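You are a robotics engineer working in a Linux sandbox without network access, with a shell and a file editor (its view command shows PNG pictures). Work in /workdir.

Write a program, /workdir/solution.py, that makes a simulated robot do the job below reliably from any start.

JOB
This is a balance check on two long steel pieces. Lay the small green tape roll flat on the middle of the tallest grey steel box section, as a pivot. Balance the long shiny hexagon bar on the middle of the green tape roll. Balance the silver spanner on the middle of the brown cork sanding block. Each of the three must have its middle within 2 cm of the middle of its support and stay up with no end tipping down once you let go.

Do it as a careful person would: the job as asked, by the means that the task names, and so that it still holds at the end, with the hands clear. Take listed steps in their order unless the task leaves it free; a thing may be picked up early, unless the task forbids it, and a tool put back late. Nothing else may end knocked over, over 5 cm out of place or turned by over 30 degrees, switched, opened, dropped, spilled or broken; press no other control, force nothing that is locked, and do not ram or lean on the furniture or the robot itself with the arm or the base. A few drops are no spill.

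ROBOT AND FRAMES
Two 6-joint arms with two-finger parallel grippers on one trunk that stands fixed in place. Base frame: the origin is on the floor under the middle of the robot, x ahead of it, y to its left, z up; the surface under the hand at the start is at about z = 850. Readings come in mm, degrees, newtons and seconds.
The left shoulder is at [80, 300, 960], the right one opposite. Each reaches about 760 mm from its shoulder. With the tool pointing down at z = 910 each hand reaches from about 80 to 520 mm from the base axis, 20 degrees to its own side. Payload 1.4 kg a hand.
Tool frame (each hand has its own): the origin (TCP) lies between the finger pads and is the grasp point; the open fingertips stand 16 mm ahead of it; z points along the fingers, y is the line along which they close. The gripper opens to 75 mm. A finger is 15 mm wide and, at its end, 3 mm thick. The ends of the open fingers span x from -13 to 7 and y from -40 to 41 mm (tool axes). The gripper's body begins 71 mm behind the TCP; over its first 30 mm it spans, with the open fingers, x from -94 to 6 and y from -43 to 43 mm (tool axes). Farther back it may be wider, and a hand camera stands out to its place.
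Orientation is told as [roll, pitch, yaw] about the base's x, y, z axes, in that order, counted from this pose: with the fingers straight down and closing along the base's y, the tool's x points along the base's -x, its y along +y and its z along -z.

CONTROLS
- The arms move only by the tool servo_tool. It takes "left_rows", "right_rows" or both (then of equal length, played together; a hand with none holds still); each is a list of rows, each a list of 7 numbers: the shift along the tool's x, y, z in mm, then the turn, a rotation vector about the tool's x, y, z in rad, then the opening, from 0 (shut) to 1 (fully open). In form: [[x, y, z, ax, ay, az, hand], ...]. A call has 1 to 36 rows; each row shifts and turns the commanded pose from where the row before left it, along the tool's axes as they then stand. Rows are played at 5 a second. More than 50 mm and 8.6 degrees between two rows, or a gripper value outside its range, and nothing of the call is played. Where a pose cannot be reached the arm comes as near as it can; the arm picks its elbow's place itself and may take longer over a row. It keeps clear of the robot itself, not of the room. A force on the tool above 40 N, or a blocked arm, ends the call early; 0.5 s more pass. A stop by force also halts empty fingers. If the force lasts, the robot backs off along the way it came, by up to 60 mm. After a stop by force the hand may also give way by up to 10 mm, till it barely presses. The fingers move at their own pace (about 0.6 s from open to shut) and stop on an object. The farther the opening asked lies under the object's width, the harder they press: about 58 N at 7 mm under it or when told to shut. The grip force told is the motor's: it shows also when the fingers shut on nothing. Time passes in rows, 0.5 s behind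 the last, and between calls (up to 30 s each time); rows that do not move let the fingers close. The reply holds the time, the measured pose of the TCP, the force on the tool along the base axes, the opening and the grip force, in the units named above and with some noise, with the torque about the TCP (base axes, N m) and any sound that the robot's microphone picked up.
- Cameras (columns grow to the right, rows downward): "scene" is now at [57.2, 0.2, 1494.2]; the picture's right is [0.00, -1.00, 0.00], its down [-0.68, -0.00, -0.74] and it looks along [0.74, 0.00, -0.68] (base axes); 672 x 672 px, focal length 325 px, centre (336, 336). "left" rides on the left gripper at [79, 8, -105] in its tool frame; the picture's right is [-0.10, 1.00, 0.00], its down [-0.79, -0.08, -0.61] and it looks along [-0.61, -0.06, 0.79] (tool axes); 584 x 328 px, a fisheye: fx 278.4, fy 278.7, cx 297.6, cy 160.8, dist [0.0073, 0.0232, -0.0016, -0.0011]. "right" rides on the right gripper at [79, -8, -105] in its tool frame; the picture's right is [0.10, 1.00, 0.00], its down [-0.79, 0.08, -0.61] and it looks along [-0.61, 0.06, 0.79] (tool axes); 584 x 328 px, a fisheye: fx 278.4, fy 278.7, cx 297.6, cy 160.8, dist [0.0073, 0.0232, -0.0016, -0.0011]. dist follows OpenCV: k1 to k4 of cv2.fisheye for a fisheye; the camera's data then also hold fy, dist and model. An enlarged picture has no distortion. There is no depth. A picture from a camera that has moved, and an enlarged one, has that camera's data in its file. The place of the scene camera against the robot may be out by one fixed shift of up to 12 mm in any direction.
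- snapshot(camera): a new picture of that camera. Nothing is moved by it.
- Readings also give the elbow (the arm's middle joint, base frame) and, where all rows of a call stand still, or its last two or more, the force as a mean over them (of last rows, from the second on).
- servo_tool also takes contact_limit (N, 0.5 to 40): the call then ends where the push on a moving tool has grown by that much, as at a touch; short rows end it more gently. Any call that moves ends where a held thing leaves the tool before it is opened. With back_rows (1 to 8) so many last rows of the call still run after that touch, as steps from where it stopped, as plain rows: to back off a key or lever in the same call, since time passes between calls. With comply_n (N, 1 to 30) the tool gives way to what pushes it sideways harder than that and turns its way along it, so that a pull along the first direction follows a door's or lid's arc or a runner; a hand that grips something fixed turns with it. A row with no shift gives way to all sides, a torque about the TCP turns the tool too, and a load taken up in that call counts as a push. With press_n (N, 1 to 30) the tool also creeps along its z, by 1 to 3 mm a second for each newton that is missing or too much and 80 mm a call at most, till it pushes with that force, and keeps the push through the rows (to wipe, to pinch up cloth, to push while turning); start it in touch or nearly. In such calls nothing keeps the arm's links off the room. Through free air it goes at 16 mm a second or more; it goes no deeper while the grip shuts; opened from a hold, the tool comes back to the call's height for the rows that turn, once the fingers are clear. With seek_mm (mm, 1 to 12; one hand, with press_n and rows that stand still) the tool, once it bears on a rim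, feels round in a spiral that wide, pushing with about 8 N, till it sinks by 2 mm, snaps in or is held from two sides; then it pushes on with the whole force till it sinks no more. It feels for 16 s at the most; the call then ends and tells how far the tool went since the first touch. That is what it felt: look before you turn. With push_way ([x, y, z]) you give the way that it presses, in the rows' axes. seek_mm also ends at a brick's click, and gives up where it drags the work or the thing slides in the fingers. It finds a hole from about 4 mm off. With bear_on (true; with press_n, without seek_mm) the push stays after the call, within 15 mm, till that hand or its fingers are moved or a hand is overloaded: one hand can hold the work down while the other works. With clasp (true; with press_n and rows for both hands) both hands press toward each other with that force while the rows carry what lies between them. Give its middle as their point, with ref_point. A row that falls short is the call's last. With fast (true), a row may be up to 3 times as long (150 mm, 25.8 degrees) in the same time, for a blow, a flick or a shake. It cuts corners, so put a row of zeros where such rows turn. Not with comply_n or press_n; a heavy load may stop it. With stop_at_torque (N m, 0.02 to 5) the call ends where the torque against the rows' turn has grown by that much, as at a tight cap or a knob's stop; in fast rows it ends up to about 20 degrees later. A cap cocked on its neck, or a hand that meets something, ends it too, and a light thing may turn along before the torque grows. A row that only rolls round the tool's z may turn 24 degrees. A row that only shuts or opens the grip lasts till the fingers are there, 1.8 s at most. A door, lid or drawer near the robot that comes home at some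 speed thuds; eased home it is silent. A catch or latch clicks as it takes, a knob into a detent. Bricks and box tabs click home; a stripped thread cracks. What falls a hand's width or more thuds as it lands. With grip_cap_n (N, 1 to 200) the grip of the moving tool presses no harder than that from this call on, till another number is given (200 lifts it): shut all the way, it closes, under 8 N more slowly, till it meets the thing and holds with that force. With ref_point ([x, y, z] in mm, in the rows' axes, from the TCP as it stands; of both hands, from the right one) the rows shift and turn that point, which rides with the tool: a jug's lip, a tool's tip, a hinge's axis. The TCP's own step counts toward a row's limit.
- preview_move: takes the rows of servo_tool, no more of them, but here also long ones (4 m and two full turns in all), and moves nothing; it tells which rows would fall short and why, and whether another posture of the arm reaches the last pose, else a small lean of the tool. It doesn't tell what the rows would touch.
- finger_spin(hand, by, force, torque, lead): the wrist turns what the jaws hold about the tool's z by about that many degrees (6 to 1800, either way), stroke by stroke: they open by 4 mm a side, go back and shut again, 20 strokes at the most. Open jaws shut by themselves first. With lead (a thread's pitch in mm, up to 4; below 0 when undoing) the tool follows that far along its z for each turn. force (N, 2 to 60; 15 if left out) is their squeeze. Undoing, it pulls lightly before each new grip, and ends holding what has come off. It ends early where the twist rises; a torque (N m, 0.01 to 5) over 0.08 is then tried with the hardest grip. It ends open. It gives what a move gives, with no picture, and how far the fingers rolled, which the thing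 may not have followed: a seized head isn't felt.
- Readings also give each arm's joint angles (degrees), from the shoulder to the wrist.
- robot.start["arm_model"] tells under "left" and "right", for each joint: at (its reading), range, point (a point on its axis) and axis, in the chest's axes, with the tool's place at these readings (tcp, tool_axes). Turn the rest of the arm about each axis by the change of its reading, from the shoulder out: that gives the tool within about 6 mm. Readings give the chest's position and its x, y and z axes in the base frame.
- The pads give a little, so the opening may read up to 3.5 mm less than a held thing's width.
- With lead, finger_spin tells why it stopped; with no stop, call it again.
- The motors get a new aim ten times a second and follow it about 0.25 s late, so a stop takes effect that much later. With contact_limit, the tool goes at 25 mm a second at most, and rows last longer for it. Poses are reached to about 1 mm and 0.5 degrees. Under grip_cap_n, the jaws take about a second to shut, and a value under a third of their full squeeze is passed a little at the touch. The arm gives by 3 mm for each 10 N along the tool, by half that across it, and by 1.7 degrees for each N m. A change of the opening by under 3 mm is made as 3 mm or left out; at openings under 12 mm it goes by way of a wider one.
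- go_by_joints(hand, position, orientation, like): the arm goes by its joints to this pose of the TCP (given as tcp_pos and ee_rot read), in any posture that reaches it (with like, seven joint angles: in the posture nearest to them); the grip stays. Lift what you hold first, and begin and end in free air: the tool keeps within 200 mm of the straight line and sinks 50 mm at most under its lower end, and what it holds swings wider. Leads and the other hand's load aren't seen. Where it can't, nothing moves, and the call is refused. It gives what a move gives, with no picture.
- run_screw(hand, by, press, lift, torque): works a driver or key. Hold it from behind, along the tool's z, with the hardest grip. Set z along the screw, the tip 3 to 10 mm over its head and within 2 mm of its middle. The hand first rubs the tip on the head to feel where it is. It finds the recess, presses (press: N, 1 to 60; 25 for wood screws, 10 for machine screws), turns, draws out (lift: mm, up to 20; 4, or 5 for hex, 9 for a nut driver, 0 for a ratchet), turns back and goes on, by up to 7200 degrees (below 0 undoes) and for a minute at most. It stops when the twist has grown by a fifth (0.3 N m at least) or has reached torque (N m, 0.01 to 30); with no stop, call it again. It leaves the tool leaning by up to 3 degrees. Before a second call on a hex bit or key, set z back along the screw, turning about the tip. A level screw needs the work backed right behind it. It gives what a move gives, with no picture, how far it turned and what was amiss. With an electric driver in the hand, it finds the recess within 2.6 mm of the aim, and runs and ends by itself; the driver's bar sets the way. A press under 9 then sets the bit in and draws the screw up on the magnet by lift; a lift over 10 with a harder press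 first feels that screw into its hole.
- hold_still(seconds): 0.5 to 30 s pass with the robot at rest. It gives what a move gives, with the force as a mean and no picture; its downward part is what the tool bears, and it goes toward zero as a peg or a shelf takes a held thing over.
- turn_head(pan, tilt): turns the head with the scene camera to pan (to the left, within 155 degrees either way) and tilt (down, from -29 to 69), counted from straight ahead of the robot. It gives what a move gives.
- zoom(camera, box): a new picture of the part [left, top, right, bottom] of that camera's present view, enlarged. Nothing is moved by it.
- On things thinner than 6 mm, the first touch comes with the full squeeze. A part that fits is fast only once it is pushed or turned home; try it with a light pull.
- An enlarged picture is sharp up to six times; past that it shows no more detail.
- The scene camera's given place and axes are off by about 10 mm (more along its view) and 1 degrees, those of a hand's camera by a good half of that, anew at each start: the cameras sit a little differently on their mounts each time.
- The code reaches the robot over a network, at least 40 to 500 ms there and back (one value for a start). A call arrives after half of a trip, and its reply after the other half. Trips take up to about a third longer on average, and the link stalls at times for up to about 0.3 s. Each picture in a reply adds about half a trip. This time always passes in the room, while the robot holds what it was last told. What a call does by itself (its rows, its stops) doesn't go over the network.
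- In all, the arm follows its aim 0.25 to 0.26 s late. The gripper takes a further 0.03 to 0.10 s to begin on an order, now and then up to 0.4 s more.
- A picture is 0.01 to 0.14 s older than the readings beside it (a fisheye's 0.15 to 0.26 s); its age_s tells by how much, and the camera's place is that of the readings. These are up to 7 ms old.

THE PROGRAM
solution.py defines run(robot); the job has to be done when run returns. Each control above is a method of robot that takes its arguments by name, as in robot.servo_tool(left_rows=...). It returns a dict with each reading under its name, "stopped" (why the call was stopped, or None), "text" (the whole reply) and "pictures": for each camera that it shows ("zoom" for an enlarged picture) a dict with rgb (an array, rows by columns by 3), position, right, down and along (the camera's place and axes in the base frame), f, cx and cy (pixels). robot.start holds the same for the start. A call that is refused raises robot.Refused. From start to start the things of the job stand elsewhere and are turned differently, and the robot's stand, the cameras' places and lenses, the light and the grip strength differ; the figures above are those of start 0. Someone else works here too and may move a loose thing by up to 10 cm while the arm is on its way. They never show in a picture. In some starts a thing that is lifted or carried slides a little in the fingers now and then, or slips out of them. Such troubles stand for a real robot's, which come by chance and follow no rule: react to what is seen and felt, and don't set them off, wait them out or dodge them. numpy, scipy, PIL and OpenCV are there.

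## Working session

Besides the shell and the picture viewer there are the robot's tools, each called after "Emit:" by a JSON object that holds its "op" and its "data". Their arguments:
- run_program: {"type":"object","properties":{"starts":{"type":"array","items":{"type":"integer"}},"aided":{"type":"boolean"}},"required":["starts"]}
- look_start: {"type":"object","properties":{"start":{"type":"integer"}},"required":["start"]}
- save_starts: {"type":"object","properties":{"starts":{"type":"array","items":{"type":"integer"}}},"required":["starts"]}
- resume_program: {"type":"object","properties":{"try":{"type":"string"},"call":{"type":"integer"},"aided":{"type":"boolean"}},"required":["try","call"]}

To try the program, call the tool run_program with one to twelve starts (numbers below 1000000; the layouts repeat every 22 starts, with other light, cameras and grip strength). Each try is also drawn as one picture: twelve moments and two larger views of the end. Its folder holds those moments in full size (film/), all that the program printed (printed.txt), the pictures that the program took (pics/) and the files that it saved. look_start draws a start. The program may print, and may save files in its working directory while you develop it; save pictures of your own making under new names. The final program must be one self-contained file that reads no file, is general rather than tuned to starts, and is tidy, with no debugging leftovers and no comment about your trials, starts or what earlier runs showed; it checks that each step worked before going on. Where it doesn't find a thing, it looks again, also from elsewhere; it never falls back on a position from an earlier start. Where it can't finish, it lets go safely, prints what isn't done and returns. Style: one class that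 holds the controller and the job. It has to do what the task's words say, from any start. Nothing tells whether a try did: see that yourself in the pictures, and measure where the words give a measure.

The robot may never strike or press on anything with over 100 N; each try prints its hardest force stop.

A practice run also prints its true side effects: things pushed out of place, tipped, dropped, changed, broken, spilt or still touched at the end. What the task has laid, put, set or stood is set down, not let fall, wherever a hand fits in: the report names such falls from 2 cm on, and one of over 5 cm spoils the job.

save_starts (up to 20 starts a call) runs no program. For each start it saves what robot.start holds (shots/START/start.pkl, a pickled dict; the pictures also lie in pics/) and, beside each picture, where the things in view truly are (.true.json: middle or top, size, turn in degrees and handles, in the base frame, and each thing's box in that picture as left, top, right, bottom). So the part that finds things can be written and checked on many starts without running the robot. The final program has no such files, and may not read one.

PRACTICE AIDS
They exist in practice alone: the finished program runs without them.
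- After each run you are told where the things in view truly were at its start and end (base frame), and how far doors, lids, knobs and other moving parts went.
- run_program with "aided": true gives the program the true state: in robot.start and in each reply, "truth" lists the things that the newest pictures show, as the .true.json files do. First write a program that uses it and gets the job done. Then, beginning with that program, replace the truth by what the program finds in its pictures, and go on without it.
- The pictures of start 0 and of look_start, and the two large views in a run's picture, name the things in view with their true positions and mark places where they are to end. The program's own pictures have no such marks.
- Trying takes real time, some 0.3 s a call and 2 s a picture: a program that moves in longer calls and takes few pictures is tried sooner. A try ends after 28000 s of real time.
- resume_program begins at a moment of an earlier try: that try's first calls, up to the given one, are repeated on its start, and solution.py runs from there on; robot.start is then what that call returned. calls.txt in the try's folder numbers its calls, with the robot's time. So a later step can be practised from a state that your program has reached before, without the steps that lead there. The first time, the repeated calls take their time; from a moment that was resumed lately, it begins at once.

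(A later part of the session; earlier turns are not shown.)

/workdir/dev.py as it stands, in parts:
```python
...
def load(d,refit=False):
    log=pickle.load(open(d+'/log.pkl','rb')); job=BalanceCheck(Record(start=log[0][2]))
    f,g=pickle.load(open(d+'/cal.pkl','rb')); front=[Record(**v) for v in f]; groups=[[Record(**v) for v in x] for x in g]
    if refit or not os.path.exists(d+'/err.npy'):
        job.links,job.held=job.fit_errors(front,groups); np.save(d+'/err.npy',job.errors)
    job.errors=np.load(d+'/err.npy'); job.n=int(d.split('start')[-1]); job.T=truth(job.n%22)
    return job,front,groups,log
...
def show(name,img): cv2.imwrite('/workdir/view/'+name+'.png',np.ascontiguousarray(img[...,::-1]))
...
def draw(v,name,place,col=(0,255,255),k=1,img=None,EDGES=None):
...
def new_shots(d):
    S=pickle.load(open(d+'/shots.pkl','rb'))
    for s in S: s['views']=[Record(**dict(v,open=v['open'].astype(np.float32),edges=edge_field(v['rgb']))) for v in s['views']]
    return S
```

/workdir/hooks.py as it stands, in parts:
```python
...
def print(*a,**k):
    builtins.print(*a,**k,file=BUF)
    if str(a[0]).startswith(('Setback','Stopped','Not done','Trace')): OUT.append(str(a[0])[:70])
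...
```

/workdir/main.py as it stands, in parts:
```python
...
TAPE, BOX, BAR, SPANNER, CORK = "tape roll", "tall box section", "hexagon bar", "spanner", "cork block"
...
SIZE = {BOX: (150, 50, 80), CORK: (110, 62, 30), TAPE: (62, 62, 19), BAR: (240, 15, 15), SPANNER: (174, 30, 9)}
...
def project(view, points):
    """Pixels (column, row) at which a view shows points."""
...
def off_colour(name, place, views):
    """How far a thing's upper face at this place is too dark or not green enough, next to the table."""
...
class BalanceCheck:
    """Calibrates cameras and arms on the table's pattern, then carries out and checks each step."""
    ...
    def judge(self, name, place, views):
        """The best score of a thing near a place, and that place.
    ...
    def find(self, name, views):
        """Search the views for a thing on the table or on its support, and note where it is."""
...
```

Emit:
{"op": "run_program", "data": {"starts": [240,241,243,245,248,250], "aided": true}}

```text
start 240: the program ran to its end; ended at 551 s after 439 calls; force stops 0; side effects: none; picture: runs/017_start240/film.png
truly, at the start (base frame, mm): insulating tape middle [367.0, -201.0, 859.0], turned 29.0 degrees; tall box section middle [543.0, -162.0, 890.0], turned 169.0 degrees; spanner middle [478.0, 210.0, 854.0], turned 0.0 degrees; sanding block middle [433.0, 373.0, 865.0], turned -7.0 degrees; hexagon bar middle [431.0, -23.0, 858.0], turned 0.0 degrees; square tube middle [650.0, -310.0, 870.0], turned -90.0 degrees; black tube clamp pad middle [696.0, 250.0, 951.0], slid to 0.0 (shut -10.0, open 48.0); black tube clamp head middle [694.0, 250.0, 995.0], turned to 0.0 degrees (shut -170.0, open 170.0); yellow arm clamp pad middle [699.0,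 -150.0, 912.0], slid to 0.0 (shut -20.0, open 48.0); black tube clamp screw middle [689.0, 250.0, 1127.0], turned to 0.0 degrees (shut -900.0, open 4320.0); yellow arm clamp screw middle [693.0, -150.0, 1097.0], turned to 0.0 degrees (shut -1800.0, open 4320.0); yellow arm clamp arm middle [774.0, -150.0, 969.0], slid to -0.0 (shut -88.0, open 64.0); angle stop middle [763.0, -450.0, 937.0], turned 0.0 degrees; wide box section middle [750.0, 50.0, 870.0], turned -90.0 degrees; scale stop middle [750.0, 550.0, 862.0], turned -90.0 degrees; black tube clamp arm middle [823.0, 250.0, 1000.0], slid to 0.0 (shut -106.0, open 64.0)
truly, at the end (base frame, mm): insulating tape middle [519.0, -94.0, 939.0], turned 41.0 degrees; tall box section middle [517.0, -97.0, 890.0], turned 166.0 degrees; spanner middle [436.0, 372.0, 882.0], turned 11.0 degrees; sanding block middle [433.0, 373.0, 865.0], turned -8.0 degrees; hexagon bar middle [526.0, -88.0, 956.0], turned 26.0 degrees
truly, parts that move: black tube clamp pad slides from -10 (shut) to 48 (open) mm: 0 at the start, 0 to 0 on the way, 0 at the end; black tube clamp head turns from -170 (shut) to 170 (open) degrees: 0 at the start, 0 to 0 on the way, 0 at the end; yellow arm clamp pad slides from -20 (shut) to 48 (open) mm: 0 at the start, 0 to 0 on the way, 0 at the end; black tube clamp screw turns from -900 (shut) to 4320 (open) degrees: 0 at the start, 0 to 0 on the way, 0 at the end; yellow arm clamp screw turns from -1800 (shut) to 4320 (open) degrees: 0 at the start, 0 to 0 on the way, 0 at the end; yellow arm clamp arm slides from -88 (shut) to 64 (open) mm: -0 at the start, -0 to -0 on the way, -0 at the end; black tube clamp arm slides from -106 (shut) to 64 (open) mm: 0 at the start, 0 to 0 on the way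, 0 at the end; locking bolt head turns from 0 (shut) to 360 (open) degrees: 0 at the start, 0 to 0 on the way, 0 at the end
['seat alarm tape', 'follow tall True', 'Setback: the hexagon bar is not held at its middle.', 'seat alarm hexa', 'follow tape True', 'Setback: the spanner is not held at its middle.', 'seat alarm span', 'follow cork True'] 8 [3.9, 8.6, 0.7]

start 241: the program ran to its end; ended at 582 s after 466 calls; force stops 0; side effects: none; picture: runs/017_start241/film.png
truly, at the start (base frame, mm): insulating tape middle [433.0, -177.0, 859.0], turned -75.0 degrees; tall box section middle [579.0, -200.0, 890.0], turned 65.0 degrees; spanner middle [464.0, 192.0, 854.0], turned 0.0 degrees; sanding block middle [529.0, 325.0, 865.0], turned -141.0 degrees; hexagon bar middle [493.0, -6.0, 858.0], turned 0.0 degrees; square tube middle [700.0, -310.0, 870.0], turned -90.0 degrees; black tube clamp pad middle [746.0, 250.0, 951.0], slid to 0.0 (shut -10.0, open 48.0); black tube clamp head middle [744.0, 250.0, 995.0], turned to 0.0 degrees (shut -170.0, open 170.0); yellow arm clamp pad middle [749.0, -150.0, 912.0], slid to 0.0 (shut -20.0, open 48.0); black tube clamp screw middle [739.0, 250.0, 1127.0], turned to 0.0 degrees (shut -900.0, open 4320.0); locking bolt head middle [800.0, -450.0, 882.0], turned to 0.0 degrees (shut 0.0, open 360.0); yellow arm clamp screw middle [743.0, -150.0, 1097.0], turned to 0.0 degrees (shut -1800.0, open 4320.0)
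truly, at the end (base frame, mm): insulating tape middle [579.0, -198.0, 939.0], turned -85.0 degrees; tall box section middle [579.0, -200.0, 890.0], turned 65.0 degrees; spanner middle [528.0, 326.0, 883.0], turned 6.0 degrees; sanding block middle [529.0, 325.0, 865.0], turned -141.0 degrees; hexagon bar middle [581.0, -196.0, 956.0], turned 10.0 degrees
truly, parts that move: black tube clamp pad slides from -10 (shut) to 48 (open) mm: 0 at the start, 0 to 0 on the way, 0 at the end; black tube clamp head turns from -170 (shut) to 170 (open) degrees: 0 at the start, 0 to 0 on the way, 0 at the end; yellow arm clamp pad slides from -20 (shut) to 48 (open) mm: 0 at the start, 0 to 0 on the way, 0 at the end; black tube clamp screw turns from -900 (shut) to 4320 (open) degrees: 0 at the start, 0 to 0 on the way, 0 at the end; locking bolt head turns from 0 (shut) to 360 (open) degrees: 0 at the start, 0 to 0 on the way, 0 at the end; yellow arm clamp screw turns from -1800 (shut) to 4320 (open) degrees: 0 at the start, 0 to 0.1 on the way, 0.1 at the end; black tube clamp arm slides from -106 (shut) to 64 (open) mm: 0 at the start, 0 to 0 on the way, 0 at the end; yellow arm clamp arm slides from -88 (shut) to 64 (open) mm: -0 at the start, -2.2 to -0 on the way, -2.2 at the end
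['seat alarm tape', 'follow tall True', 'Setback: the hexagon bar is not held at its middle.', 'seat alarm hexa', 'find tall False [-61.0, -8.0, 0.0]', 'find tall False [-61.0, -8.0, 0.0]', 'find tall False [-61.0, -8.0, 0.0]', 'find tall True [-65.0, -26.0, 0.0]', 'find tape False [-56.0, -11.0, 0.0]', 'follow tape True', 'Setback: the spanner is not held at its middle.', 'seat alarm span', 'follow cork True', 'find span True [196.0, -557.0, -29.0]'] 25 [5.5, 3.2, 590.3]

start 243: the program ran to its end; ended at 649 s after 428 calls; force stops 0; side effects: none; picture: runs/017_start243/film.png
truly, at the start (base frame, mm): insulating tape middle [395.0, -173.0, 859.0], turned -174.0 degrees; tall box section middle [521.0, -269.0, 890.0], turned -11.0 degrees; spanner middle [542.0, 83.0, 854.0], turned 0.0 degrees; sanding block middle [510.0, 207.0, 865.0], turned 63.0 degrees; hexagon bar middle [587.0, -89.0, 858.0], turned 0.0 degrees; black tube clamp pad middle [746.0, 250.0, 951.0], slid to 0.0 (shut -10.0, open 48.0); black tube clamp head middle [744.0, 250.0, 995.0], turned to 0.0 degrees (shut -170.0, open 170.0); square tube middle [700.0, -310.0, 870.0], turned -90.0 degrees; black tube clamp screw middle [739.0, 250.0, 1127.0], turned to 0.0 degrees (shut -900.0, open 4320.0)
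truly, at the end (base frame, mm): insulating tape middle [522.0, -268.0, 939.0], turned -169.0 degrees; tall box section middle [521.0, -269.0, 890.0], turned -11.0 degrees; spanner middle [514.0, 205.0, 882.0], turned -8.0 degrees; sanding block middle [510.0, 207.0, 865.0], turned 63.0 degrees; hexagon bar middle [522.0, -266.0, 956.0], turned 6.0 degrees
truly, parts that move: black tube clamp pad slides from -10 (shut) to 48 (open) mm: 0 at the start, 0 to 0 on the way, 0 at the end; black tube clamp head turns from -170 (shut) to 170 (open) degrees: 0 at the start, 0 to 0 on the way, 0 at the end; black tube clamp screw turns from -900 (shut) to 4320 (open) degrees: 0 at the start, 0 to 0 on the way, 0 at the end; black tube clamp arm slides from -106 (shut) to 64 (open) mm: 0 at the start, 0 to 0 on the way, 0 at the end; yellow arm clamp pad slides from -20 (shut) to 48 (open) mm: 0 at the start, 0 to 0 on the way, 0 at the end; yellow arm clamp screw turns from -1800 (shut) to 4320 (open) degrees: 0 at the start, 0 to 0 on the way, 0 at the end; yellow arm clamp arm slides from -88 (shut) to 64 (open) mm: -0 at the start, -0 to -0 on the way, -0 at the end; locking bolt head turns from 0 (shut) to 360 (open) degrees: 0 at the start, 0 to 0 on the way, 0 at the end
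['seat alarm tape', 'follow tall True', 'Setback: the hexagon bar is not held at its middle.', 'seat alarm hexa', 'follow tape True', 'Setback: the spanner is not held at its middle.', 'seat alarm span', 'find cork False [-20.0, -38.0, 0.0]', 'follow cork True'] 9 [2.3, 2.0, 4.0]

start 245: the program ran to its end; ended at 618 s after 404 calls; force stops 0; side effects: none; picture: runs/017_start245/film.png
truly, at the start (base frame, mm): insulating tape middle [447.0, -294.0, 859.0], turned 134.0 degrees; tall box section middle [598.0, -425.0, 890.0], turned 132.0 degrees; spanner middle [469.0, -71.0, 854.0], turned 0.0 degrees; sanding block middle [426.0, 137.0, 865.0], turned 10.0 degrees; hexagon bar middle [676.0, -156.0, 858.0], turned 0.0 degrees; square tube middle [700.0, -310.0, 870.0], turned -90.0 degrees; black tube clamp pad middle [746.0, 250.0, 951.0], slid to 0.0 (shut -10.0, open 48.0); black tube clamp head middle [744.0, 250.0, 995.0], turned to 0.0 degrees (shut -170.0, open 170.0); yellow arm clamp pad middle [749.0, -150.0, 912.0], slid to 0.0 (shut -20.0, open 48.0); black tube clamp screw middle [739.0, 250.0, 1127.0], turned to 0.0 degrees (shut -900.0, open 4320.0); locking bolt head middle [800.0, -450.0, 882.0], turned to 0.0 degrees (shut 0.0, open 360.0); yellow arm clamp screw middle [743.0, -150.0, 1097.0], turned to 0.0 degrees (shut -1800.0, open 4320.0)
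truly, at the end (base frame, mm): insulating tape middle [599.0, -425.0, 939.0], turned 120.0 degrees; tall box section middle [598.0, -425.0, 890.0], turned 132.0 degrees; spanner middle [431.0, 143.0, 882.0], turned 50.0 degrees; sanding block middle [430.0, 141.0, 865.0], turned 11.0 degrees; hexagon bar middle [613.0, -428.0, 956.0], turned -15.0 degrees
truly, parts that move: black tube clamp pad slides from -10 (shut) to 48 (open) mm: 0 at the start, 0 to 0 on the way, 0 at the end; black tube clamp head turns from -170 (shut) to 170 (open) degrees: 0 at the start, 0 to 0 on the way, 0 at the end; yellow arm clamp pad slides from -20 (shut) to 48 (open) mm: 0 at the start, 0 to 0 on the way, 0 at the end; black tube clamp screw turns from -900 (shut) to 4320 (open) degrees: 0 at the start, 0 to 0 on the way, 0 at the end; locking bolt head turns from 0 (shut) to 360 (open) degrees: 0 at the start, 0 to 0 on the way, 0 at the end; yellow arm clamp screw turns from -1800 (shut) to 4320 (open) degrees: 0 at the start, 0 to 0 on the way, 0 at the end; black tube clamp arm slides from -106 (shut) to 64 (open) mm: 0 at the start, 0 to 0 on the way, 0 at the end; yellow arm clamp arm slides from -88 (shut) to 64 (open) mm: -0 at the start, -0 to -0 on the way, -0 at the end
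['seat alarm tape', 'find tall False [-39.0, 42.0, 0.0]', 'follow tall True', 'Setback: the hexagon bar is no longer where it was.', 'Setback: the spanner is not held at its middle.', 'seat alarm span', 'find cork False [-45.0, -6.0, 0.0]', 'find cork True [-38.0, -6.0, 0.0]', 'follow cork True'] 9 [2.2, 13.0, 1.8]

start 248: the program ran to its end; ended at 699 s after 436 calls; force stops 0; side effects: none; picture: runs/017_start248/film.png
truly, at the start (base frame, mm): insulating tape middle [456.0, -254.0, 859.0], turned 175.0 degrees; tall box section middle [564.0, -136.0, 890.0], turned 161.0 degrees; spanner middle [495.0, 23.0, 854.0], turned 0.0 degrees; sanding block middle [419.0, 166.0, 865.0], turned 17.0 degrees; hexagon bar middle [469.0, 73.0, 858.0], turned 0.0 degrees; square tube middle [650.0, -310.0, 870.0], turned -90.0 degrees; black tube clamp pad middle [696.0, 250.0, 951.0], slid to 0.0 (shut -10.0, open 48.0); black tube clamp head middle [694.0, 250.0, 995.0], turned to 0.0 degrees (shut -170.0, open 170.0); yellow arm clamp pad middle [699.0, -150.0, 912.0], slid to 0.0 (shut -20.0, open 48.0); black tube clamp screw middle [689.0, 250.0, 1127.0], turned to 0.0 degrees (shut -900.0, open 4320.0); locking bolt head middle [750.0, -450.0, 882.0], turned to 0.0 degrees (shut 0.0, open 360.0); yellow arm clamp screw middle [693.0, -150.0, 1097.0], turned to 0.0 degrees (shut -1800.0, open 4320.0); yellow arm clamp arm middle [774.0, -150.0, 969.0], slid to -0.0 (shut -88.0, open 64.0); angle stop middle [763.0, -450.0, 937.0], turned 0.0 degrees; wide box section middle [750.0, 50.0, 870.0], turned -90.0 degrees; scale stop middle [750.0, 550.0, 862.0], turned -90.0 degrees
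truly, at the end (base frame, mm): insulating tape middle [563.0, -135.0, 939.0], turned -171.0 degrees; tall box section middle [564.0, -136.0, 890.0], turned 161.0 degrees; spanner middle [420.0, 166.0, 882.0], turned -20.0 degrees; sanding block middle [419.0, 165.0, 865.0], turned 17.0 degrees; hexagon bar middle [565.0, -132.0, 956.0], turned 19.0 degrees
truly, parts that move: black tube clamp pad slides from -10 (shut) to 48 (open) mm: 0 at the start, 0 to 0 on the way, 0 at the end; black tube clamp head turns from -170 (shut) to 170 (open) degrees: 0 at the start, 0 to 0 on the way, 0 at the end; yellow arm clamp pad slides from -20 (shut) to 48 (open) mm: 0 at the start, 0 to 0 on the way, 0 at the end; black tube clamp screw turns from -900 (shut) to 4320 (open) degrees: 0 at the start, 0 to 0 on the way, 0 at the end; locking bolt head turns from 0 (shut) to 360 (open) degrees: 0 at the start, 0 to 0 on the way, 0 at the end; yellow arm clamp screw turns from -1800 (shut) to 4320 (open) degrees: 0 at the start, 0 to 0 on the way, 0 at the end; yellow arm clamp arm slides from -88 (shut) to 64 (open) mm: -0 at the start, -0 to -0 on the way, -0 at the end; black tube clamp arm slides from -106 (shut) to 64 (open) mm: 0 at the start, 0 to 0 on the way, 0 at the end
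['seat alarm tape', 'find tall False [-55.0, 17.0, 0.0]', 'follow tall True', 'Setback: the hexagon bar is not held at its middle.', 'seat alarm hexa', 'follow tape True', 'Setback: the spanner is not held at its middle.', 'seat alarm span', 'follow cork True'] 9 [0.2, 2.6, 3.3]

start 250: the program ran to its end; ended at 571 s after 378 calls; force stops 0; side effects: none; picture: runs/017_start250/film.png
truly, at the start (base frame, mm): insulating tape middle [488.0, -188.0, 859.0], turned 24.0 degrees; tall box section middle [540.0, -370.0, 890.0], turned 11.0 degrees; spanner middle [650.0, 135.0, 854.0], turned 0.0 degrees; sanding block middle [612.0, 331.0, 865.0], turned 52.0 degrees; hexagon bar middle [547.0, -21.0, 858.0], turned 0.0 degrees; black tube clamp pad middle [746.0, 300.0, 951.0], slid to 0.0 (shut -10.0, open 48.0); black tube clamp head middle [744.0, 300.0, 995.0], turned to 0.0 degrees (shut -170.0, open 170.0); square tube middle [700.0, -260.0, 870.0], turned -90.0 degrees; black tube clamp screw middle [739.0, 300.0, 1127.0], turned to 0.0 degrees (shut -900.0, open 4320.0)
truly, at the end (base frame, mm): insulating tape middle [539.0, -367.0, 939.0], turned 0.0 degrees; tall box section middle [540.0, -370.0, 890.0], turned 11.0 degrees; spanner middle [662.0, 134.0, 854.0], turned 0.0 degrees; sanding block middle [612.0, 331.0, 865.0], turned 52.0 degrees; hexagon bar middle [540.0, -367.0, 956.0], turned -11.0 degrees
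truly, parts that move: black tube clamp pad slides from -10 (shut) to 48 (open) mm: 0 at the start, 0 to 0 on the way, 0 at the end; black tube clamp head turns from -170 (shut) to 170 (open) degrees: 0 at the start, 0 to 0 on the way, 0 at the end; black tube clamp screw turns from -900 (shut) to 4320 (open) degrees: 0 at the start, 0 to 0 on the way, 0 at the end; black tube clamp arm slides from -106 (shut) to 64 (open) mm: 0 at the start, 0 to 0 on the way, 0 at the end; yellow arm clamp screw turns from -1800 (shut) to 4320 (open) degrees: 0 at the start, 0 to 0 on the way, 0 at the end; yellow arm clamp pad slides from -20 (shut) to 48 (open) mm: 0 at the start, 0 to 0 on the way, 0 at the end; yellow arm clamp arm slides from -88 (shut) to 64 (open) mm: -0 at the start, -0 to -0 on the way, -0 at the end; locking bolt head turns from 0 (shut) to 360 (open) degrees: 0 at the start, 0 to 0 on the way, 0 at the end
['seat alarm tape', 'follow tall True', 'Setback: the hexagon bar is not held at its middle.', 'seat alarm hexa', 'follow tape True', 'Setback: the spanner is not held at its middle.', 'Setback: no way was found to move the spanner.', 'Setback: no way was found to move the spanner.', 'Setback: no way was found to move the spanner.', 'Setback: no way was found to move the spanner.', 'Setback: no way was found to move the spanner.', 'Setback: no way was found to move the spanner.', 'Not done: the spanner was not seen to lie on the middle of the cork bl'] 13 [3.8, 1.2, 205.1]
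```

```bash
cd /workdir && cat runs/017_start241/out.txt | cut -c1-170 | sed -n 1,200p; cat runs/017_start241/printed.txt | cut -c1-300 | head
```

```text
held [287, 413, 235, 303, 247, 139, 322, 457, 136, 317, 129, 287, 260, 63, 338, 261, 2428, 2491]
  find tall True 0.85 err [-1.0, 2.0, 0.0]
  find cork True 0.80 err [1.0, 2.0, 0.0]
  find tape True 0.93 err [1.0, 0.0, 0.0]
  find hexa True 0.80 err [2.0, 1.0, -0.0]
  find span True 0.75 err [-2.0, 1.0, 0.0]
tape roll right tilt 30 shift 0 az 20 spot None call 75
   confirm tape True 0.93 shift [ 0.7 -0.7] err [ 2.  -0.3] call 80
   confirm tape True 0.90 shift [0.1 1. ] err [2.  0.7] call 83
   lower False [0.9 0.1 0.6 0.1 0.1] n 5 Fz [2.1, 1.4, 1.4, 1.5]
   confirm tall True 0.77 shift [ 0.5 -2.9] err [-0.9 -1.3] call 97
   inhand tape [-2.2  3.2  0.4] 0 61.0
FORCED support off tall box section [-26. -54.  -0.   0.]
   lower True [ 3.3  0.2 -0.5  0.1  1.2] n 10 Fz [1.2, 2.8, 4.1, 4.4]
   seat check tape [0.22] load err [ 2.8 -2.5] sup err [-26.6 -55.6]
  find tall True 0.86 err [-1.0, 1.0, 0.0]
  follow True
   confirm tall True 0.78 shift [-0.1 -1.5] err [-0.9 -0.3] call 125
   inhand tape [-2.1  1.5 -0.3] 2 61.0
   lower True [2.6 0.1 0.  0.  0.8] n 5 Fz [1.9, 0.4, 2.2, 5.3]
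   seat check tape [0.7] load err [ 1.9 -2.4] sup err [-0.9 -0.3]
  find tall True 0.82 err [-2.0, 2.0, 0.0]
  find cork True 0.80 err [1.0, 2.0, 0.0]
  find tape True 0.93 err [2.0, 1.0, 0.0]
  find hexa True 0.80 err [2.0, 1.0, -0.0]
  find span True 0.75 err [-2.0, 1.0, 0.0]
hexagon bar right tilt 30 shift 0 az 0 spot None call 147
   confirm hexa True 0.77 shift [ 0.5 -1.2] err [ 2.7 -0.5] call 152
   confirm hexa True 0.84 shift [1.1 0. ] err [ 3.7 -0.5] call 155
FORCED grasp off hexagon bar
   lower False [ 2.3  0.9 -0.2 -0.2  0.6] n 6 Fz [-0.7, 2.0, -0.7, 2.1]
   confirm tape True 0.83 shift [ 0.  -0.5] err [ 2.4 -0. ] call 172
   inhand hexa [55.8  2.1 -1.3] 1 13.1
   lower True [3.9 3.4 0.4 0.4 1.4] n 8 Fz [2.5, 2.8, 2.7, 3.9]
   seat check hexa [0.68, 0.33] load err [-50.4 -19.1] sup err [ 1.4 -1. ]
Setback: the hexagon bar is not held at its middle.
   lower True [ 4.2  3.7  0.1 -0.1  1.3] n 11 Fz [0.3, 0.2, 2.3, 1.9]
  find tall True 0.83 err [-2.0, 2.0, 0.0]
  find cork True 0.80 err [1.0, 2.0, 0.0]
  find tape True 0.92 err [2.0, -0.0, 0.0]
  find hexa True 0.85 err [2.0, 1.0, 0.0]
  find span True 0.75 err [-2.0, 1.0, 0.0]
hexagon bar right tilt 30 shift 0 az 0 spot None call 222
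   confirm hexa True 0.78 shift [ 0.5 -0.6] err [2.2 0.1] call 227
   confirm hexa True 0.75 shift [ 0.3 -0.6] err [ 2.5 -0.5] call 231
   lower False [-0.2 -0.2 -1.   0.  -0.2] n 5 Fz [2.4, 1.9, 1.7, -0.2]
   confirm tape True 0.77 shift [ 0.3 -0.1] err [ 2.6 -0.5] call 246
   inhand hexa [-0.9  1.4 -0.5] 29 15.0
FORCED support off tape roll [-59. -10.  -0.   0.]
   lower True [ 5.8  2.2 -1.2 -0.1  2.1] n 11 Fz [0.6, -0.7, 1.8, 0.9]
   seat check hexa [-0.05] load err [ 1.8 -1.7] sup err [-56.5 -10.8]
  find tall False 0.38 err [-61.0, -8.0, 0.0]
  find tall False 0.61 err [-61.0, -8.0, 0.0]
  find tall False 0.35 err [-61.0, -8.0, 0.0]
  find tall True 0.66 err [-65.0, -26.0, 0.0]
  find tape False 0.71 err [-56.0, -11.0, 0.0]
  find tall True 0.70 err [-3.0, 2.0, 0.0]
  find tape True 0.92 err [3.0, -0.0, 0.0]
  follow True
   confirm tape True 0.86 shift [ 0.2 -1.7] err [ 3.  -1.9] call 288
   inhand hexa [-0.9  3.9 -0.3] 30 15.0
   lower True [ 3.4  0.6  0.6 -0.1  0.5] n 5 Fz [0.0, 1.2, 3.7, 3.7]
   seat check hexa [0.68, 0.76] load err [ 1.5 -4.7] sup err [ 3.  -1.9]
  find tall True 0.80 err [-3.0, 2.0, 0.0]
  find cork True 0.80 err [1.0, 2.0, 0.0]
  find tape True 0.92 err [3.0, -0.0, 0.0]
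  find hexa True 0.73 err [2.0, 1.0, 0.0]
  find span True 0.75 err [-2.0, 1.0, 0.0]
spanner left tilt 21 shift 0 az 0 spot None call 310
   confirm span True 0.73 shift [1.1 0.6] err [-0.6  1.5] call 315
   confirm span True 0.70 shift [ 0.8 -0. ] err [0.1 1.5] call 318
FORCED grasp off spanner
   lower True [ 0.8 -0.2 -0.9  0.3  0.2] n 9 Fz [2.4, 4.6, 7.3, 8.4]
   confirm cork True 0.79 shift [0.4 0.8] err [1.1 2.3] call 337
   inhand span [40.9 -2.1 -1.3] 2 11.8
   lower True [1.  0.7 0.1 0.2 0.1] n 8 Fz [1.5, 3.6, 6.1, 5.1]
   seat check span [0.7, 0.14] load err [-42.9  -1.3] sup err [1.1 2.3]
Setback: the spanner is not held at its middle.
   lower True [ 2.4 -1.9  0.2  0.1  0.8] n 8 Fz [2.0, 3.2, 6.7, 6.4]
  find tall True 0.80 err [-3.0, 2.0, 0.0]
  find cork True 0.80 err [1.0, 1.0, 0.0]
  find tape True 0.91 err [3.0, -0.0, 0.0]
  find hexa True 0.73 err [2.0, 1.0, 0.0]
  find span True 0.76 err [0.0, 2.0, 0.0]
spanner left tilt 21 shift 0 az 0 spot None call 376
   confirm span True 0.75 shift [0.5 0.6] err [0.7 2.3] call 380
   confirm span True 0.71 shift [ 0.2 -0. ] err [1.  2.3] call 383
   lower True [-1.2 -0.5 -0.7 -0.3 -0.2] n 8 Fz [3.4, 3.9, 5.1, 5.4]
   confirm cork True 0.81 shift [0.2 0.3] err [1.1 1.6] call 400
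   inhand span [-0.4 -0.8 -0.5] 1 12.3
FORCED support off cork block [-35. -28.  -0.   0.]
   lower True [ 0.8  0.6 -0.5 -0.1  0.4] n 8 Fz [0.9, 2.0, 4.5, 6.4]
   seat check span [0.26] load err [0.8 1.1] sup err [-34.1 -26.4]
  find cork True 0.63 err [0.0, 1.0, 0.0]
  follow True
   confirm cork True 0.81 shift [0.3 1.6] err [0.7 2.6] call 426
   inhand span [-0.3 -2.1 -0.8] 1 12.3
   lower True [ 1.1 -0.2 -0.4 -0.1  0.3] n 8 Fz [1.8, 4.0, 6.9, 7.0]
   seat check span [0.72, 0.71] load err [0.9 1.2] sup err [0.7 2.6]
  find tall True 0.81 err [-3.0, 2.0, 0.0]
  find cork True 0.83 err [2.0, 1.0, 0.0]
  find tape True 0.91 err [3.0, -0.0, 0.0]
  find hexa True 0.73 err [2.0, 1.0, 0.0]
  find span True 0.70 err [196.0, -557.0, -29.0]
Setback: no way was found to move the spanner.
  find tall True 0.81 err [-3.0, 2.0, 0.0]
  find cork True 0.69 err [1.0, 1.0, 0.0]
  find tape True 0.91 err [3.0, -0.0, 0.0]
  find hexa True 0.73 err [2.0, 1.0, 0.0]
  find span True 0.70 err [196.0, -557.0, -29.0]
Setback: no way was found to move the spanner.
  find tall True 0.80 err [-3.0, 2.0, 0.0]
  find cork True 0.69 err [1.0, 1.0, 0.0]
  find tape True 0.91 err [3.0, -0.0, 0.0]
  find hexa True 0.73 err [2.0, 1.0, 0.0]
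  find span True 0.70 err [196.0, -557.0, -29.0]
Setback: no way was found to move the spanner.
  find tall True 0.81 err [-3.0, 2.0, 0.0]
  find cork True 0.69 err [1.0, 1.0, 0.0]
  find tape True 0.91 err [3.0, -0.0, 0.0]
  find hexa True 0.73 err [2.0, 1.0, 0.0]
  find span True 0.70 err [196.0, -557.0, -29.0]
Setback: no way was found to move the spanner.
  find tall True 0.80 err [-3.0, 2.0, 0.0]
  find cork True 0.69 err [1.0, 1.0, 0.0]
  find tape True 0.91 err [3.0, -0.0, 0.0]
  find hexa True 0.73 err [2.0, 1.0, 0.0]
  find span True 0.71 err [196.0, -557.0, -29.0]
Setback: no way was found to move the spanner.
  find tall True 0.80 err [-3.0, 2.0, 0.0]
  find cork True 0.69 err [1.0, 1.0, 0.0]
  find tape True 0.91 err [3.0, -0.0, 0.0]
  find hexa True 0.73 err [2.0, 1.0, 0.0]
  find span True 0.70 err [196.0, -557.0, -29.0]
The tape roll lies on the tall box section, 5 mm from its middle.
The hexagon bar lies on the tape roll, 3 mm from its middle.
Not done: the spanner was not seen to lie on the middle of the cork block.
cpu 98.09845231599999
['seat alarm tape', 'follow tall True', 'Setback: the hexagon bar is not held at its middle.', 'seat alarm hexa', 'find tall False [-61.0, -8.0, 0.0]', 'find tall False [-61.0, -8.0, 0.0]', 'find tall False [-61.0, -8.0, 0.0]', 'find tall True [-65.0, -26.0, 0.0]', 'find tape False [-56.0, -11.0, 0.
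```

View /workdir/runs/017_start241/film.png

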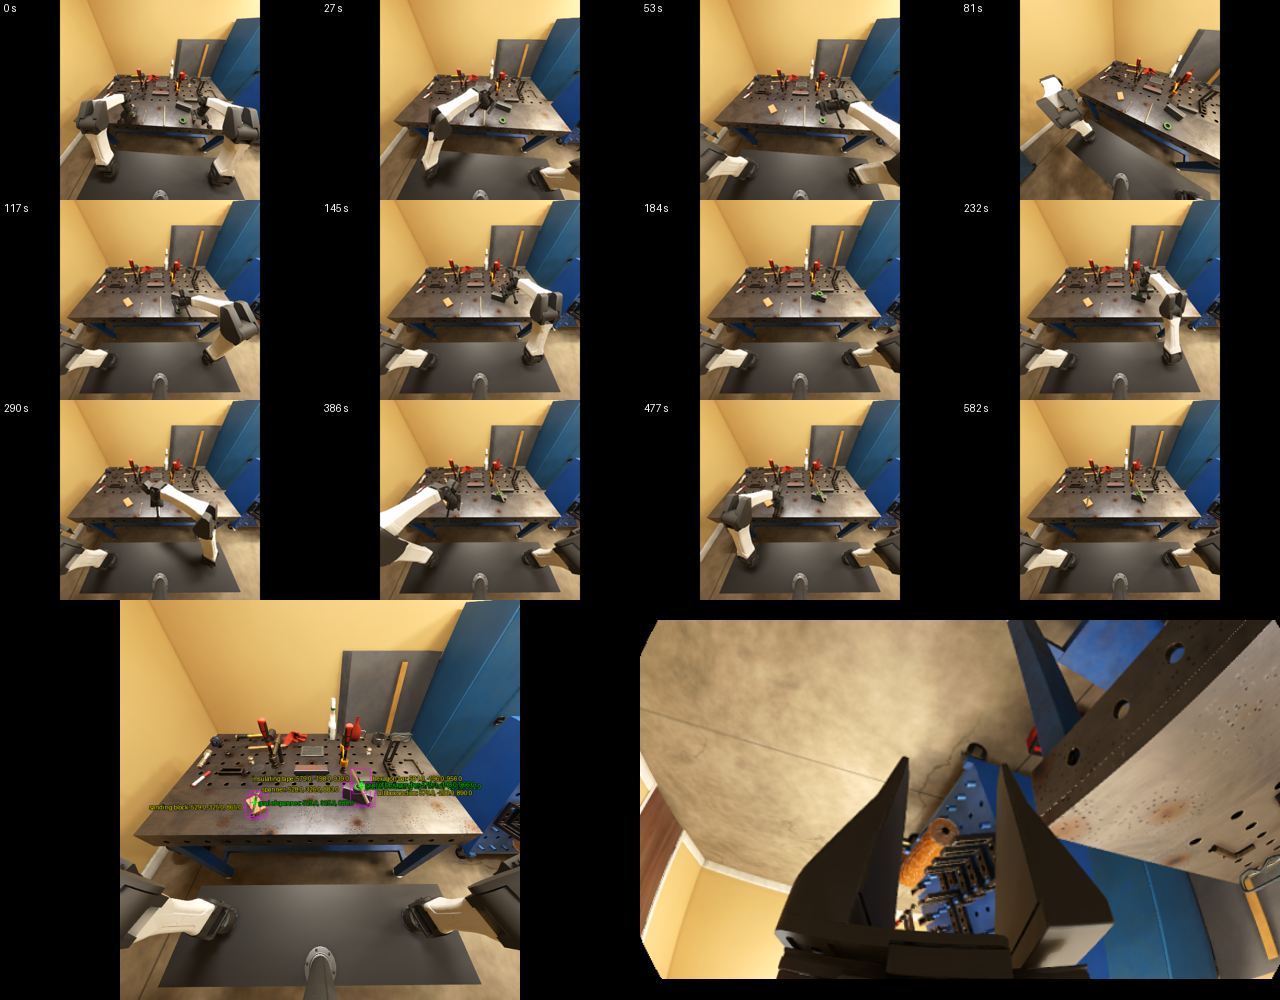

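```bash
cd /workdir && cat > dev_g.py <<'EOF'
from dev import *
import sys
d='runs/017_start241'
S=new_shots(d); s=[x for x in S if x['kind']=='scene'][-6]
log=pickle.load(open(d+'/log.pkl','rb')); job=BalanceCheck(Record(start=log[0][2])); job.places=dict(s['places']); V=s['views']
print({k:v.round() for k,v in job.places.items()})
for n in SIZE:
    if n!=SPANNER: job.find(n,V)
print('tracked',job.judge(SPANNER,job.places[SPANNER],V), off_colour(SPANNER,job.places[SPANNER],V))
t=job.judge(SPANNER,job.places[SPANNER],V)[1]
job.find(SPANNER,V); g=job.places[SPANNER]; print(g,job.judge(SPANNER,g,V))
ims=[]
for p in (g,t):
    v=min(V,key=lambda v:np.abs(project(v,p[:3])-v.centre*0-336).max()); c=project(v,p[:3]).astype(int)
    img=draw(v,SPANNER,p,k=3); raw=cv2.resize(v.rgb,None,fx=3,fy=3,interpolation=cv2.INTER_CUBIC)
    sl=(slice(max(0,c[1]*3-300),max(0,c[1]*3-300)+600),slice(max(0,c[0]*3-170),max(0,c[0]*3-170)+340))
    ims+= [raw[sl],img[sl]]
show('a',np.hstack([cv2.resize(i,(340,600)) for i in ims]))
EOF
OMP_NUM_THREADS=1 python dev_g.py
```

```text
{'tall box section': array([ 580., -198.,  890.,   66.]), 'cork block': array([532., 329., 865.,  39.]), 'tape roll': array([ 586., -198.,  940.,    0.]), 'hexagon bar': array([ 587., -195.,  956.,   11.]), 'spanner': array([531., 329., 884.,   5.])}
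tracked (np.float64(0.5894404236888392), array([529.72742527, 327.95528826, 884.5       ,   6.18350154])) 0.0
[ 725.87742473 -229.40904353  854.5         -13.26436782] (np.float64(0.6907080220307963), array([ 725.87742473, -229.40904353,  854.5       ,  -13.26436782]))
```

View /workdir/view/a.png

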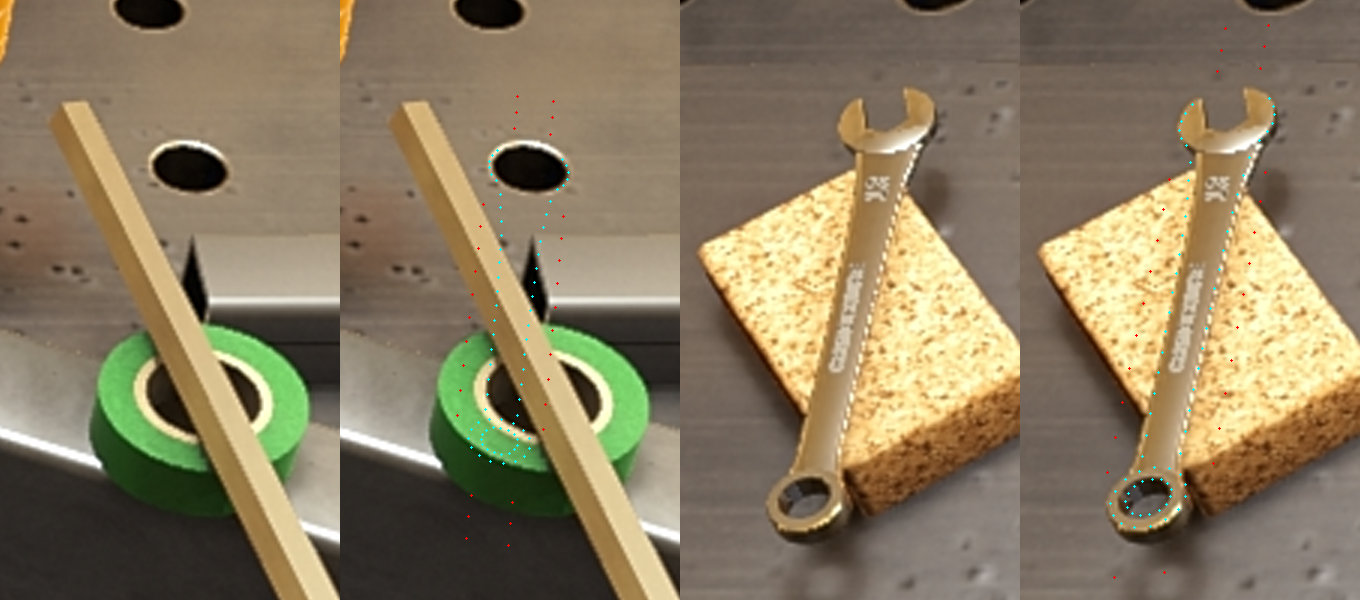

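```bash
cd /workdir && cat dev_find.py; ls -d runs/01[1-7]* | wc -l; cat runs/017_start250/out.txt | cut -c1-150 | sed -n '/^spanner/,$p' | head -30; cat runs/017_start245/out.txt | cut -c1-150 | sed -n '/^hexagon/,$p' | head -70
```

```text
# replay all head surveys with the present find()
from dev import *
import sys
rows=[]
for d in sorted(sum([glob.glob('runs/'+p+'*') for p in sys.argv[1:]],[])):
    log=pickle.load(open(d+'/log.pkl','rb')); S=pickle.load(open(d+'/shots.pkl','rb')); seen=set()
    for s in S:
        if s['kind']!='scene': continue
        key=str({k:np.round(v[:3]/8).tolist() for k,v in s['true'].items()})
        if key in seen: continue
        seen.add(key)
        views=[Record(**dict(v,open=v['open'].astype(np.float32),edges=edge_field(v['rgb']))) for v in s['views']]
        job=BalanceCheck(Record(start=log[0][2])); job.places={k:v.copy() for k,v in s['places'].items()}
        for k,v in job.places.items():
            if k in SUPPORT and v[2]>875: v[2]={TAPE:939.5,BAR:956.5,SPANNER:884.5}[k]
        out=[]
        for name in SIZE:
            got=[]; J=job.judge
            job.judge=lambda *a:(got.append(J(*a)),got[-1])[1]
            tr=name in job.places
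            ok=job.find(name,views); del job.judge
            t=s['true'][name]
            if '127' in d: t=job.places[name]
            good=[g[0] for g in got if np.linalg.norm((g[1]-t)[:3])<9]; bad=[g[0] for g in got if np.linalg.norm((g[1]-t)[:3])>=15]
            e=np.linalg.norm((job.places[name]-t)[:3]) if ok else np.nan
            out.append(f"{name[:4]} {max(good,default=0):.2f}/{max(bad,default=0):.2f} e{e:.0f}"+('!' if not e<7 else ''))
        print(d[5:],s['call'],' | '.join(out),flush=True)
38
spanner left tilt 39 shift 0 az 0 spot None call 285
   confirm span True 0.71 shift [0.8 2.4] err [1.7 2.3] call 290
   confirm span True 0.73 shift [ 0.3 -0. ] err [1.9 2.3] call 294
FORCED grasp off spanner
   lower True [ 0.9  1.3  0.1 -0.   0.8] n 11 Fz [4.1, 5.6, 6.7, 6.6]
   confirm cork True 0.73 shift [0.8 2.8] err [1.4 2.3] call 316
   inhand span [40.9 -3.3 -1.5] 2 11.8
   lower True [ 5.   0.8 -0.3  0.1  1.4] n 8 Fz [1.5, 1.3, 1.5, 2.5]
   seat check span [0.55, 0.11] load err [-40.3   1. ] sup err [1.4 2.3]
Setback: the spanner is not held at its middle.
   lower True [10.  -3.1 -0.2  0.1  3.1] n 12 Fz [5.0, 4.1, 3.9, 4.5]
  find tall True 0.77 err [3.0, -2.0, 0.0]
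  find cork True 0.77 err [1.0, 0.0, 0.0]
  find tape True 0.90 err [3.0, -2.0, 0.0]
  find hexa True 0.69 err [3.0, -1.0, 0.0]
  find span True 0.68 err [0.0, 0.0, 0.0]
Setback: no way was found to move the spanner.
  find tall True 0.77 err [3.0, -2.0, 0.0]
  find cork True 0.77 err [1.0, 0.0, 0.0]
  find tape True 0.90 err [4.0, -2.0, 0.0]
  find hexa True 0.69 err [3.0, -1.0, 0.0]
  find span True 0.68 err [0.0, 2.0, 0.0]
Setback: no way was found to move the spanner.
  find tall True 0.77 err [4.0, -3.0, 0.0]
  find cork True 0.77 err [1.0, 0.0, 0.0]
  find tape True 0.90 err [4.0, -2.0, 0.0]
  find hexa True 0.69 err [3.0, -1.0, 0.0]
  find span True 0.68 err [0.0, 0.0, 0.0]
Setback: no way was found to move the spanner.
  find tall True 0.76 err [4.0, -3.0, 0.0]
hexagon bar right tilt 39 shift 0 az -1 spot None call 144
   confirm hexa True 0.74 shift [0.  0.6] err [-0.1  0.1] call 149
   confirm hexa False 0.72 shift [0. 0.] err [-0.1  0.1] call 152
FORCED grasp off hexagon bar
Setback: the hexagon bar is no longer where it was.
  find tall True 0.76 err [2.0, -1.0, 0.0]
  find cork True 0.82 err [0.0, 1.0, 0.0]
  find tape True 0.93 err [3.0, -2.0, 0.0]
  find hexa True 0.68 err [-0.0, -0.0, -0.0]
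  find span True 0.78 err [-1.0, 1.0, 0.0]
hexagon bar right tilt 39 shift 0 az -1 spot None call 158
   confirm hexa True 0.72 shift [ 0.2 -0. ] err [ 0.1 -0.5] call 163
   confirm hexa True 0.74 shift [ 0.7 -2.4] err [ 0.8 -2.9] call 166
   lower False [-0.9  0.4 -1.3  0.3 -0.4] n 4 Fz [2.3, 2.4, 1.3, 0.3]
   confirm tape True 0.91 shift [-0.2 -1.9] err [ 2.5 -4.2] call 184
   inhand hexa [5.8 3.1 1.9] 1 13.1
   lower True [ 5.6 -1.3 -0.2 -0.1  1.5] n 7 Fz [-2.5, 1.4, 3.2, 4.6]
   seat check hexa [0.8, 0.5] load err [-6.6  0.1] sup err [ 2.5 -4.2]
  find tall True 0.74 err [1.0, 0.0, 0.0]
  find cork True 0.82 err [0.0, 1.0, 0.0]
  find tape True 0.91 err [3.0, -1.0, 0.0]
  find hexa True 0.76 err [1.0, -1.0, 0.0]
  find span True 0.78 err [-2.0, 1.0, 0.0]
spanner right tilt 30 shift 0 az -1 spot None call 208
   confirm span True 0.78 shift [ 0.5 -0.6] err [-1.2  0.5] call 213
   confirm span True 0.79 shift [ 0.5 -1.9] err [-0.7 -1.3] call 217
FORCED grasp off spanner
   lower True [ 1.5  0.8 -3.5 -0.1  0.4] n 11 Fz [1.3, 4.2, 3.9, 7.7]
   confirm cork True 0.73 shift [0.2 0.3] err [0.6 1. ] call 239
   inhand span [39.9  1.8 -8.1] 7 11.7
   lower True [ 2.2  3.4  4.2 -0.1  1. ] n 6 Fz [2.5, 2.7, 0.4, 3.4]
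   seat check span [0.68, 0.16] load err [-18.7 -24.1] sup err [0.6 2. ]
Setback: the spanner is not held at its middle.
   lower True [ 1.7  2.  -0.3  0.2  0.5] n 9 Fz [3.7, 4.4, 7.3, 6.6]
  find tall True 0.75 err [1.0, 0.0, 0.0]
  find cork True 0.82 err [0.0, 1.0, 0.0]
  find tape True 0.91 err [3.0, -1.0, 0.0]
  find hexa True 0.76 err [1.0, -1.0, 0.0]
  find span True 0.80 err [-2.0, 1.0, 0.0]
spanner right tilt 30 shift 0 az -1 spot None call 277
   confirm span True 0.77 shift [ 0.5 -0.6] err [-1.5  0.8] call 282
   confirm span True 0.76 shift [ 0.5 -1.8] err [-1.  -0.9] call 285
   lower True [ 0.5  0.2 -3.1  0.   0.3] n 9 Fz [2.3, 4.7, 7.4, 7.0]
   confirm cork True 0.73 shift [-0.2  0.4] err [-0.2  1.5] call 304
   inhand span [ 0.8  1.5 -3.6] 2 12.4
FORCED support off cork block [-44.  -8.  -0.   0.]
   lower True [ 3.   4.5  1.7 -0.1  1.8] n 9 Fz [0.7, 0.6, 1.9, 3.9]
   seat check span [0.28] load err [ 0.6 -1.1] sup err [-44.5  -6. ]
  find cork False 0.52 err [-45.0, -6.0, 0.0]
  find cork True 0.41 err [-38.0, -6.0, 0.0]
  follow True
   confirm cork True 0.37 shift [0. 0.] err [-37.7  -6.4] call 329
   inhand span [ 0.5  3.7 -1.9] 2 12.4
   lower True [4.3 6.2 1.2 0.1 1.9] n 7 Fz [-0.5, 2.2, 2.6, 3.3]
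   seat check span [0.32, 0.79] load err [ 0.7 -1.8] sup err [-37.7  -6.4]
  find tall True 0.75 err [1.0, 0.0, 0.0]
  find cork True 0.83 err [0.0, -0.0, 0.0]
  find tape True 0.91 err [3.0, -1.0, 0.0]
  find hexa True 0.76 err [1.0, -1.0, 0.0]
  find span True 0.72 err [-1.0, -0.0, 2.0]
spanner right tilt 30 shift 0 az 55 spot None call 354
   confirm span True 0.60 shift [ 0.8 -0.9] err [-0.3 -1.1] call 359
   confirm span True 0.58 shift [-0.3 -0.4] err [-0.6 -1.5] call 362
   lower True [ 2.8  3.7 -2.1 -0.2  1.2] n 8 Fz [5.1, 4.1, 5.0, 6.1]
   confirm cork True 0.76 shift [3.3 0. ] err [-0.2 -3. ] call 380
   inhand span [ 5.1  4.6 -3.6] 3 12.4
   lower True [0.9 1.7 1.5 0.  0.6] n 5 Fz [1.7, 4.8, 2.1, 3.8]
   seat check span [0.65, 0.72] load err [-1.5 -5.7] sup err [-0.2 -4. ]
  find tall True 0.75 err [2.0, -0.0, 0.0]
  find cork True 0.81 err [1.0, -0.0, 0.0]
```

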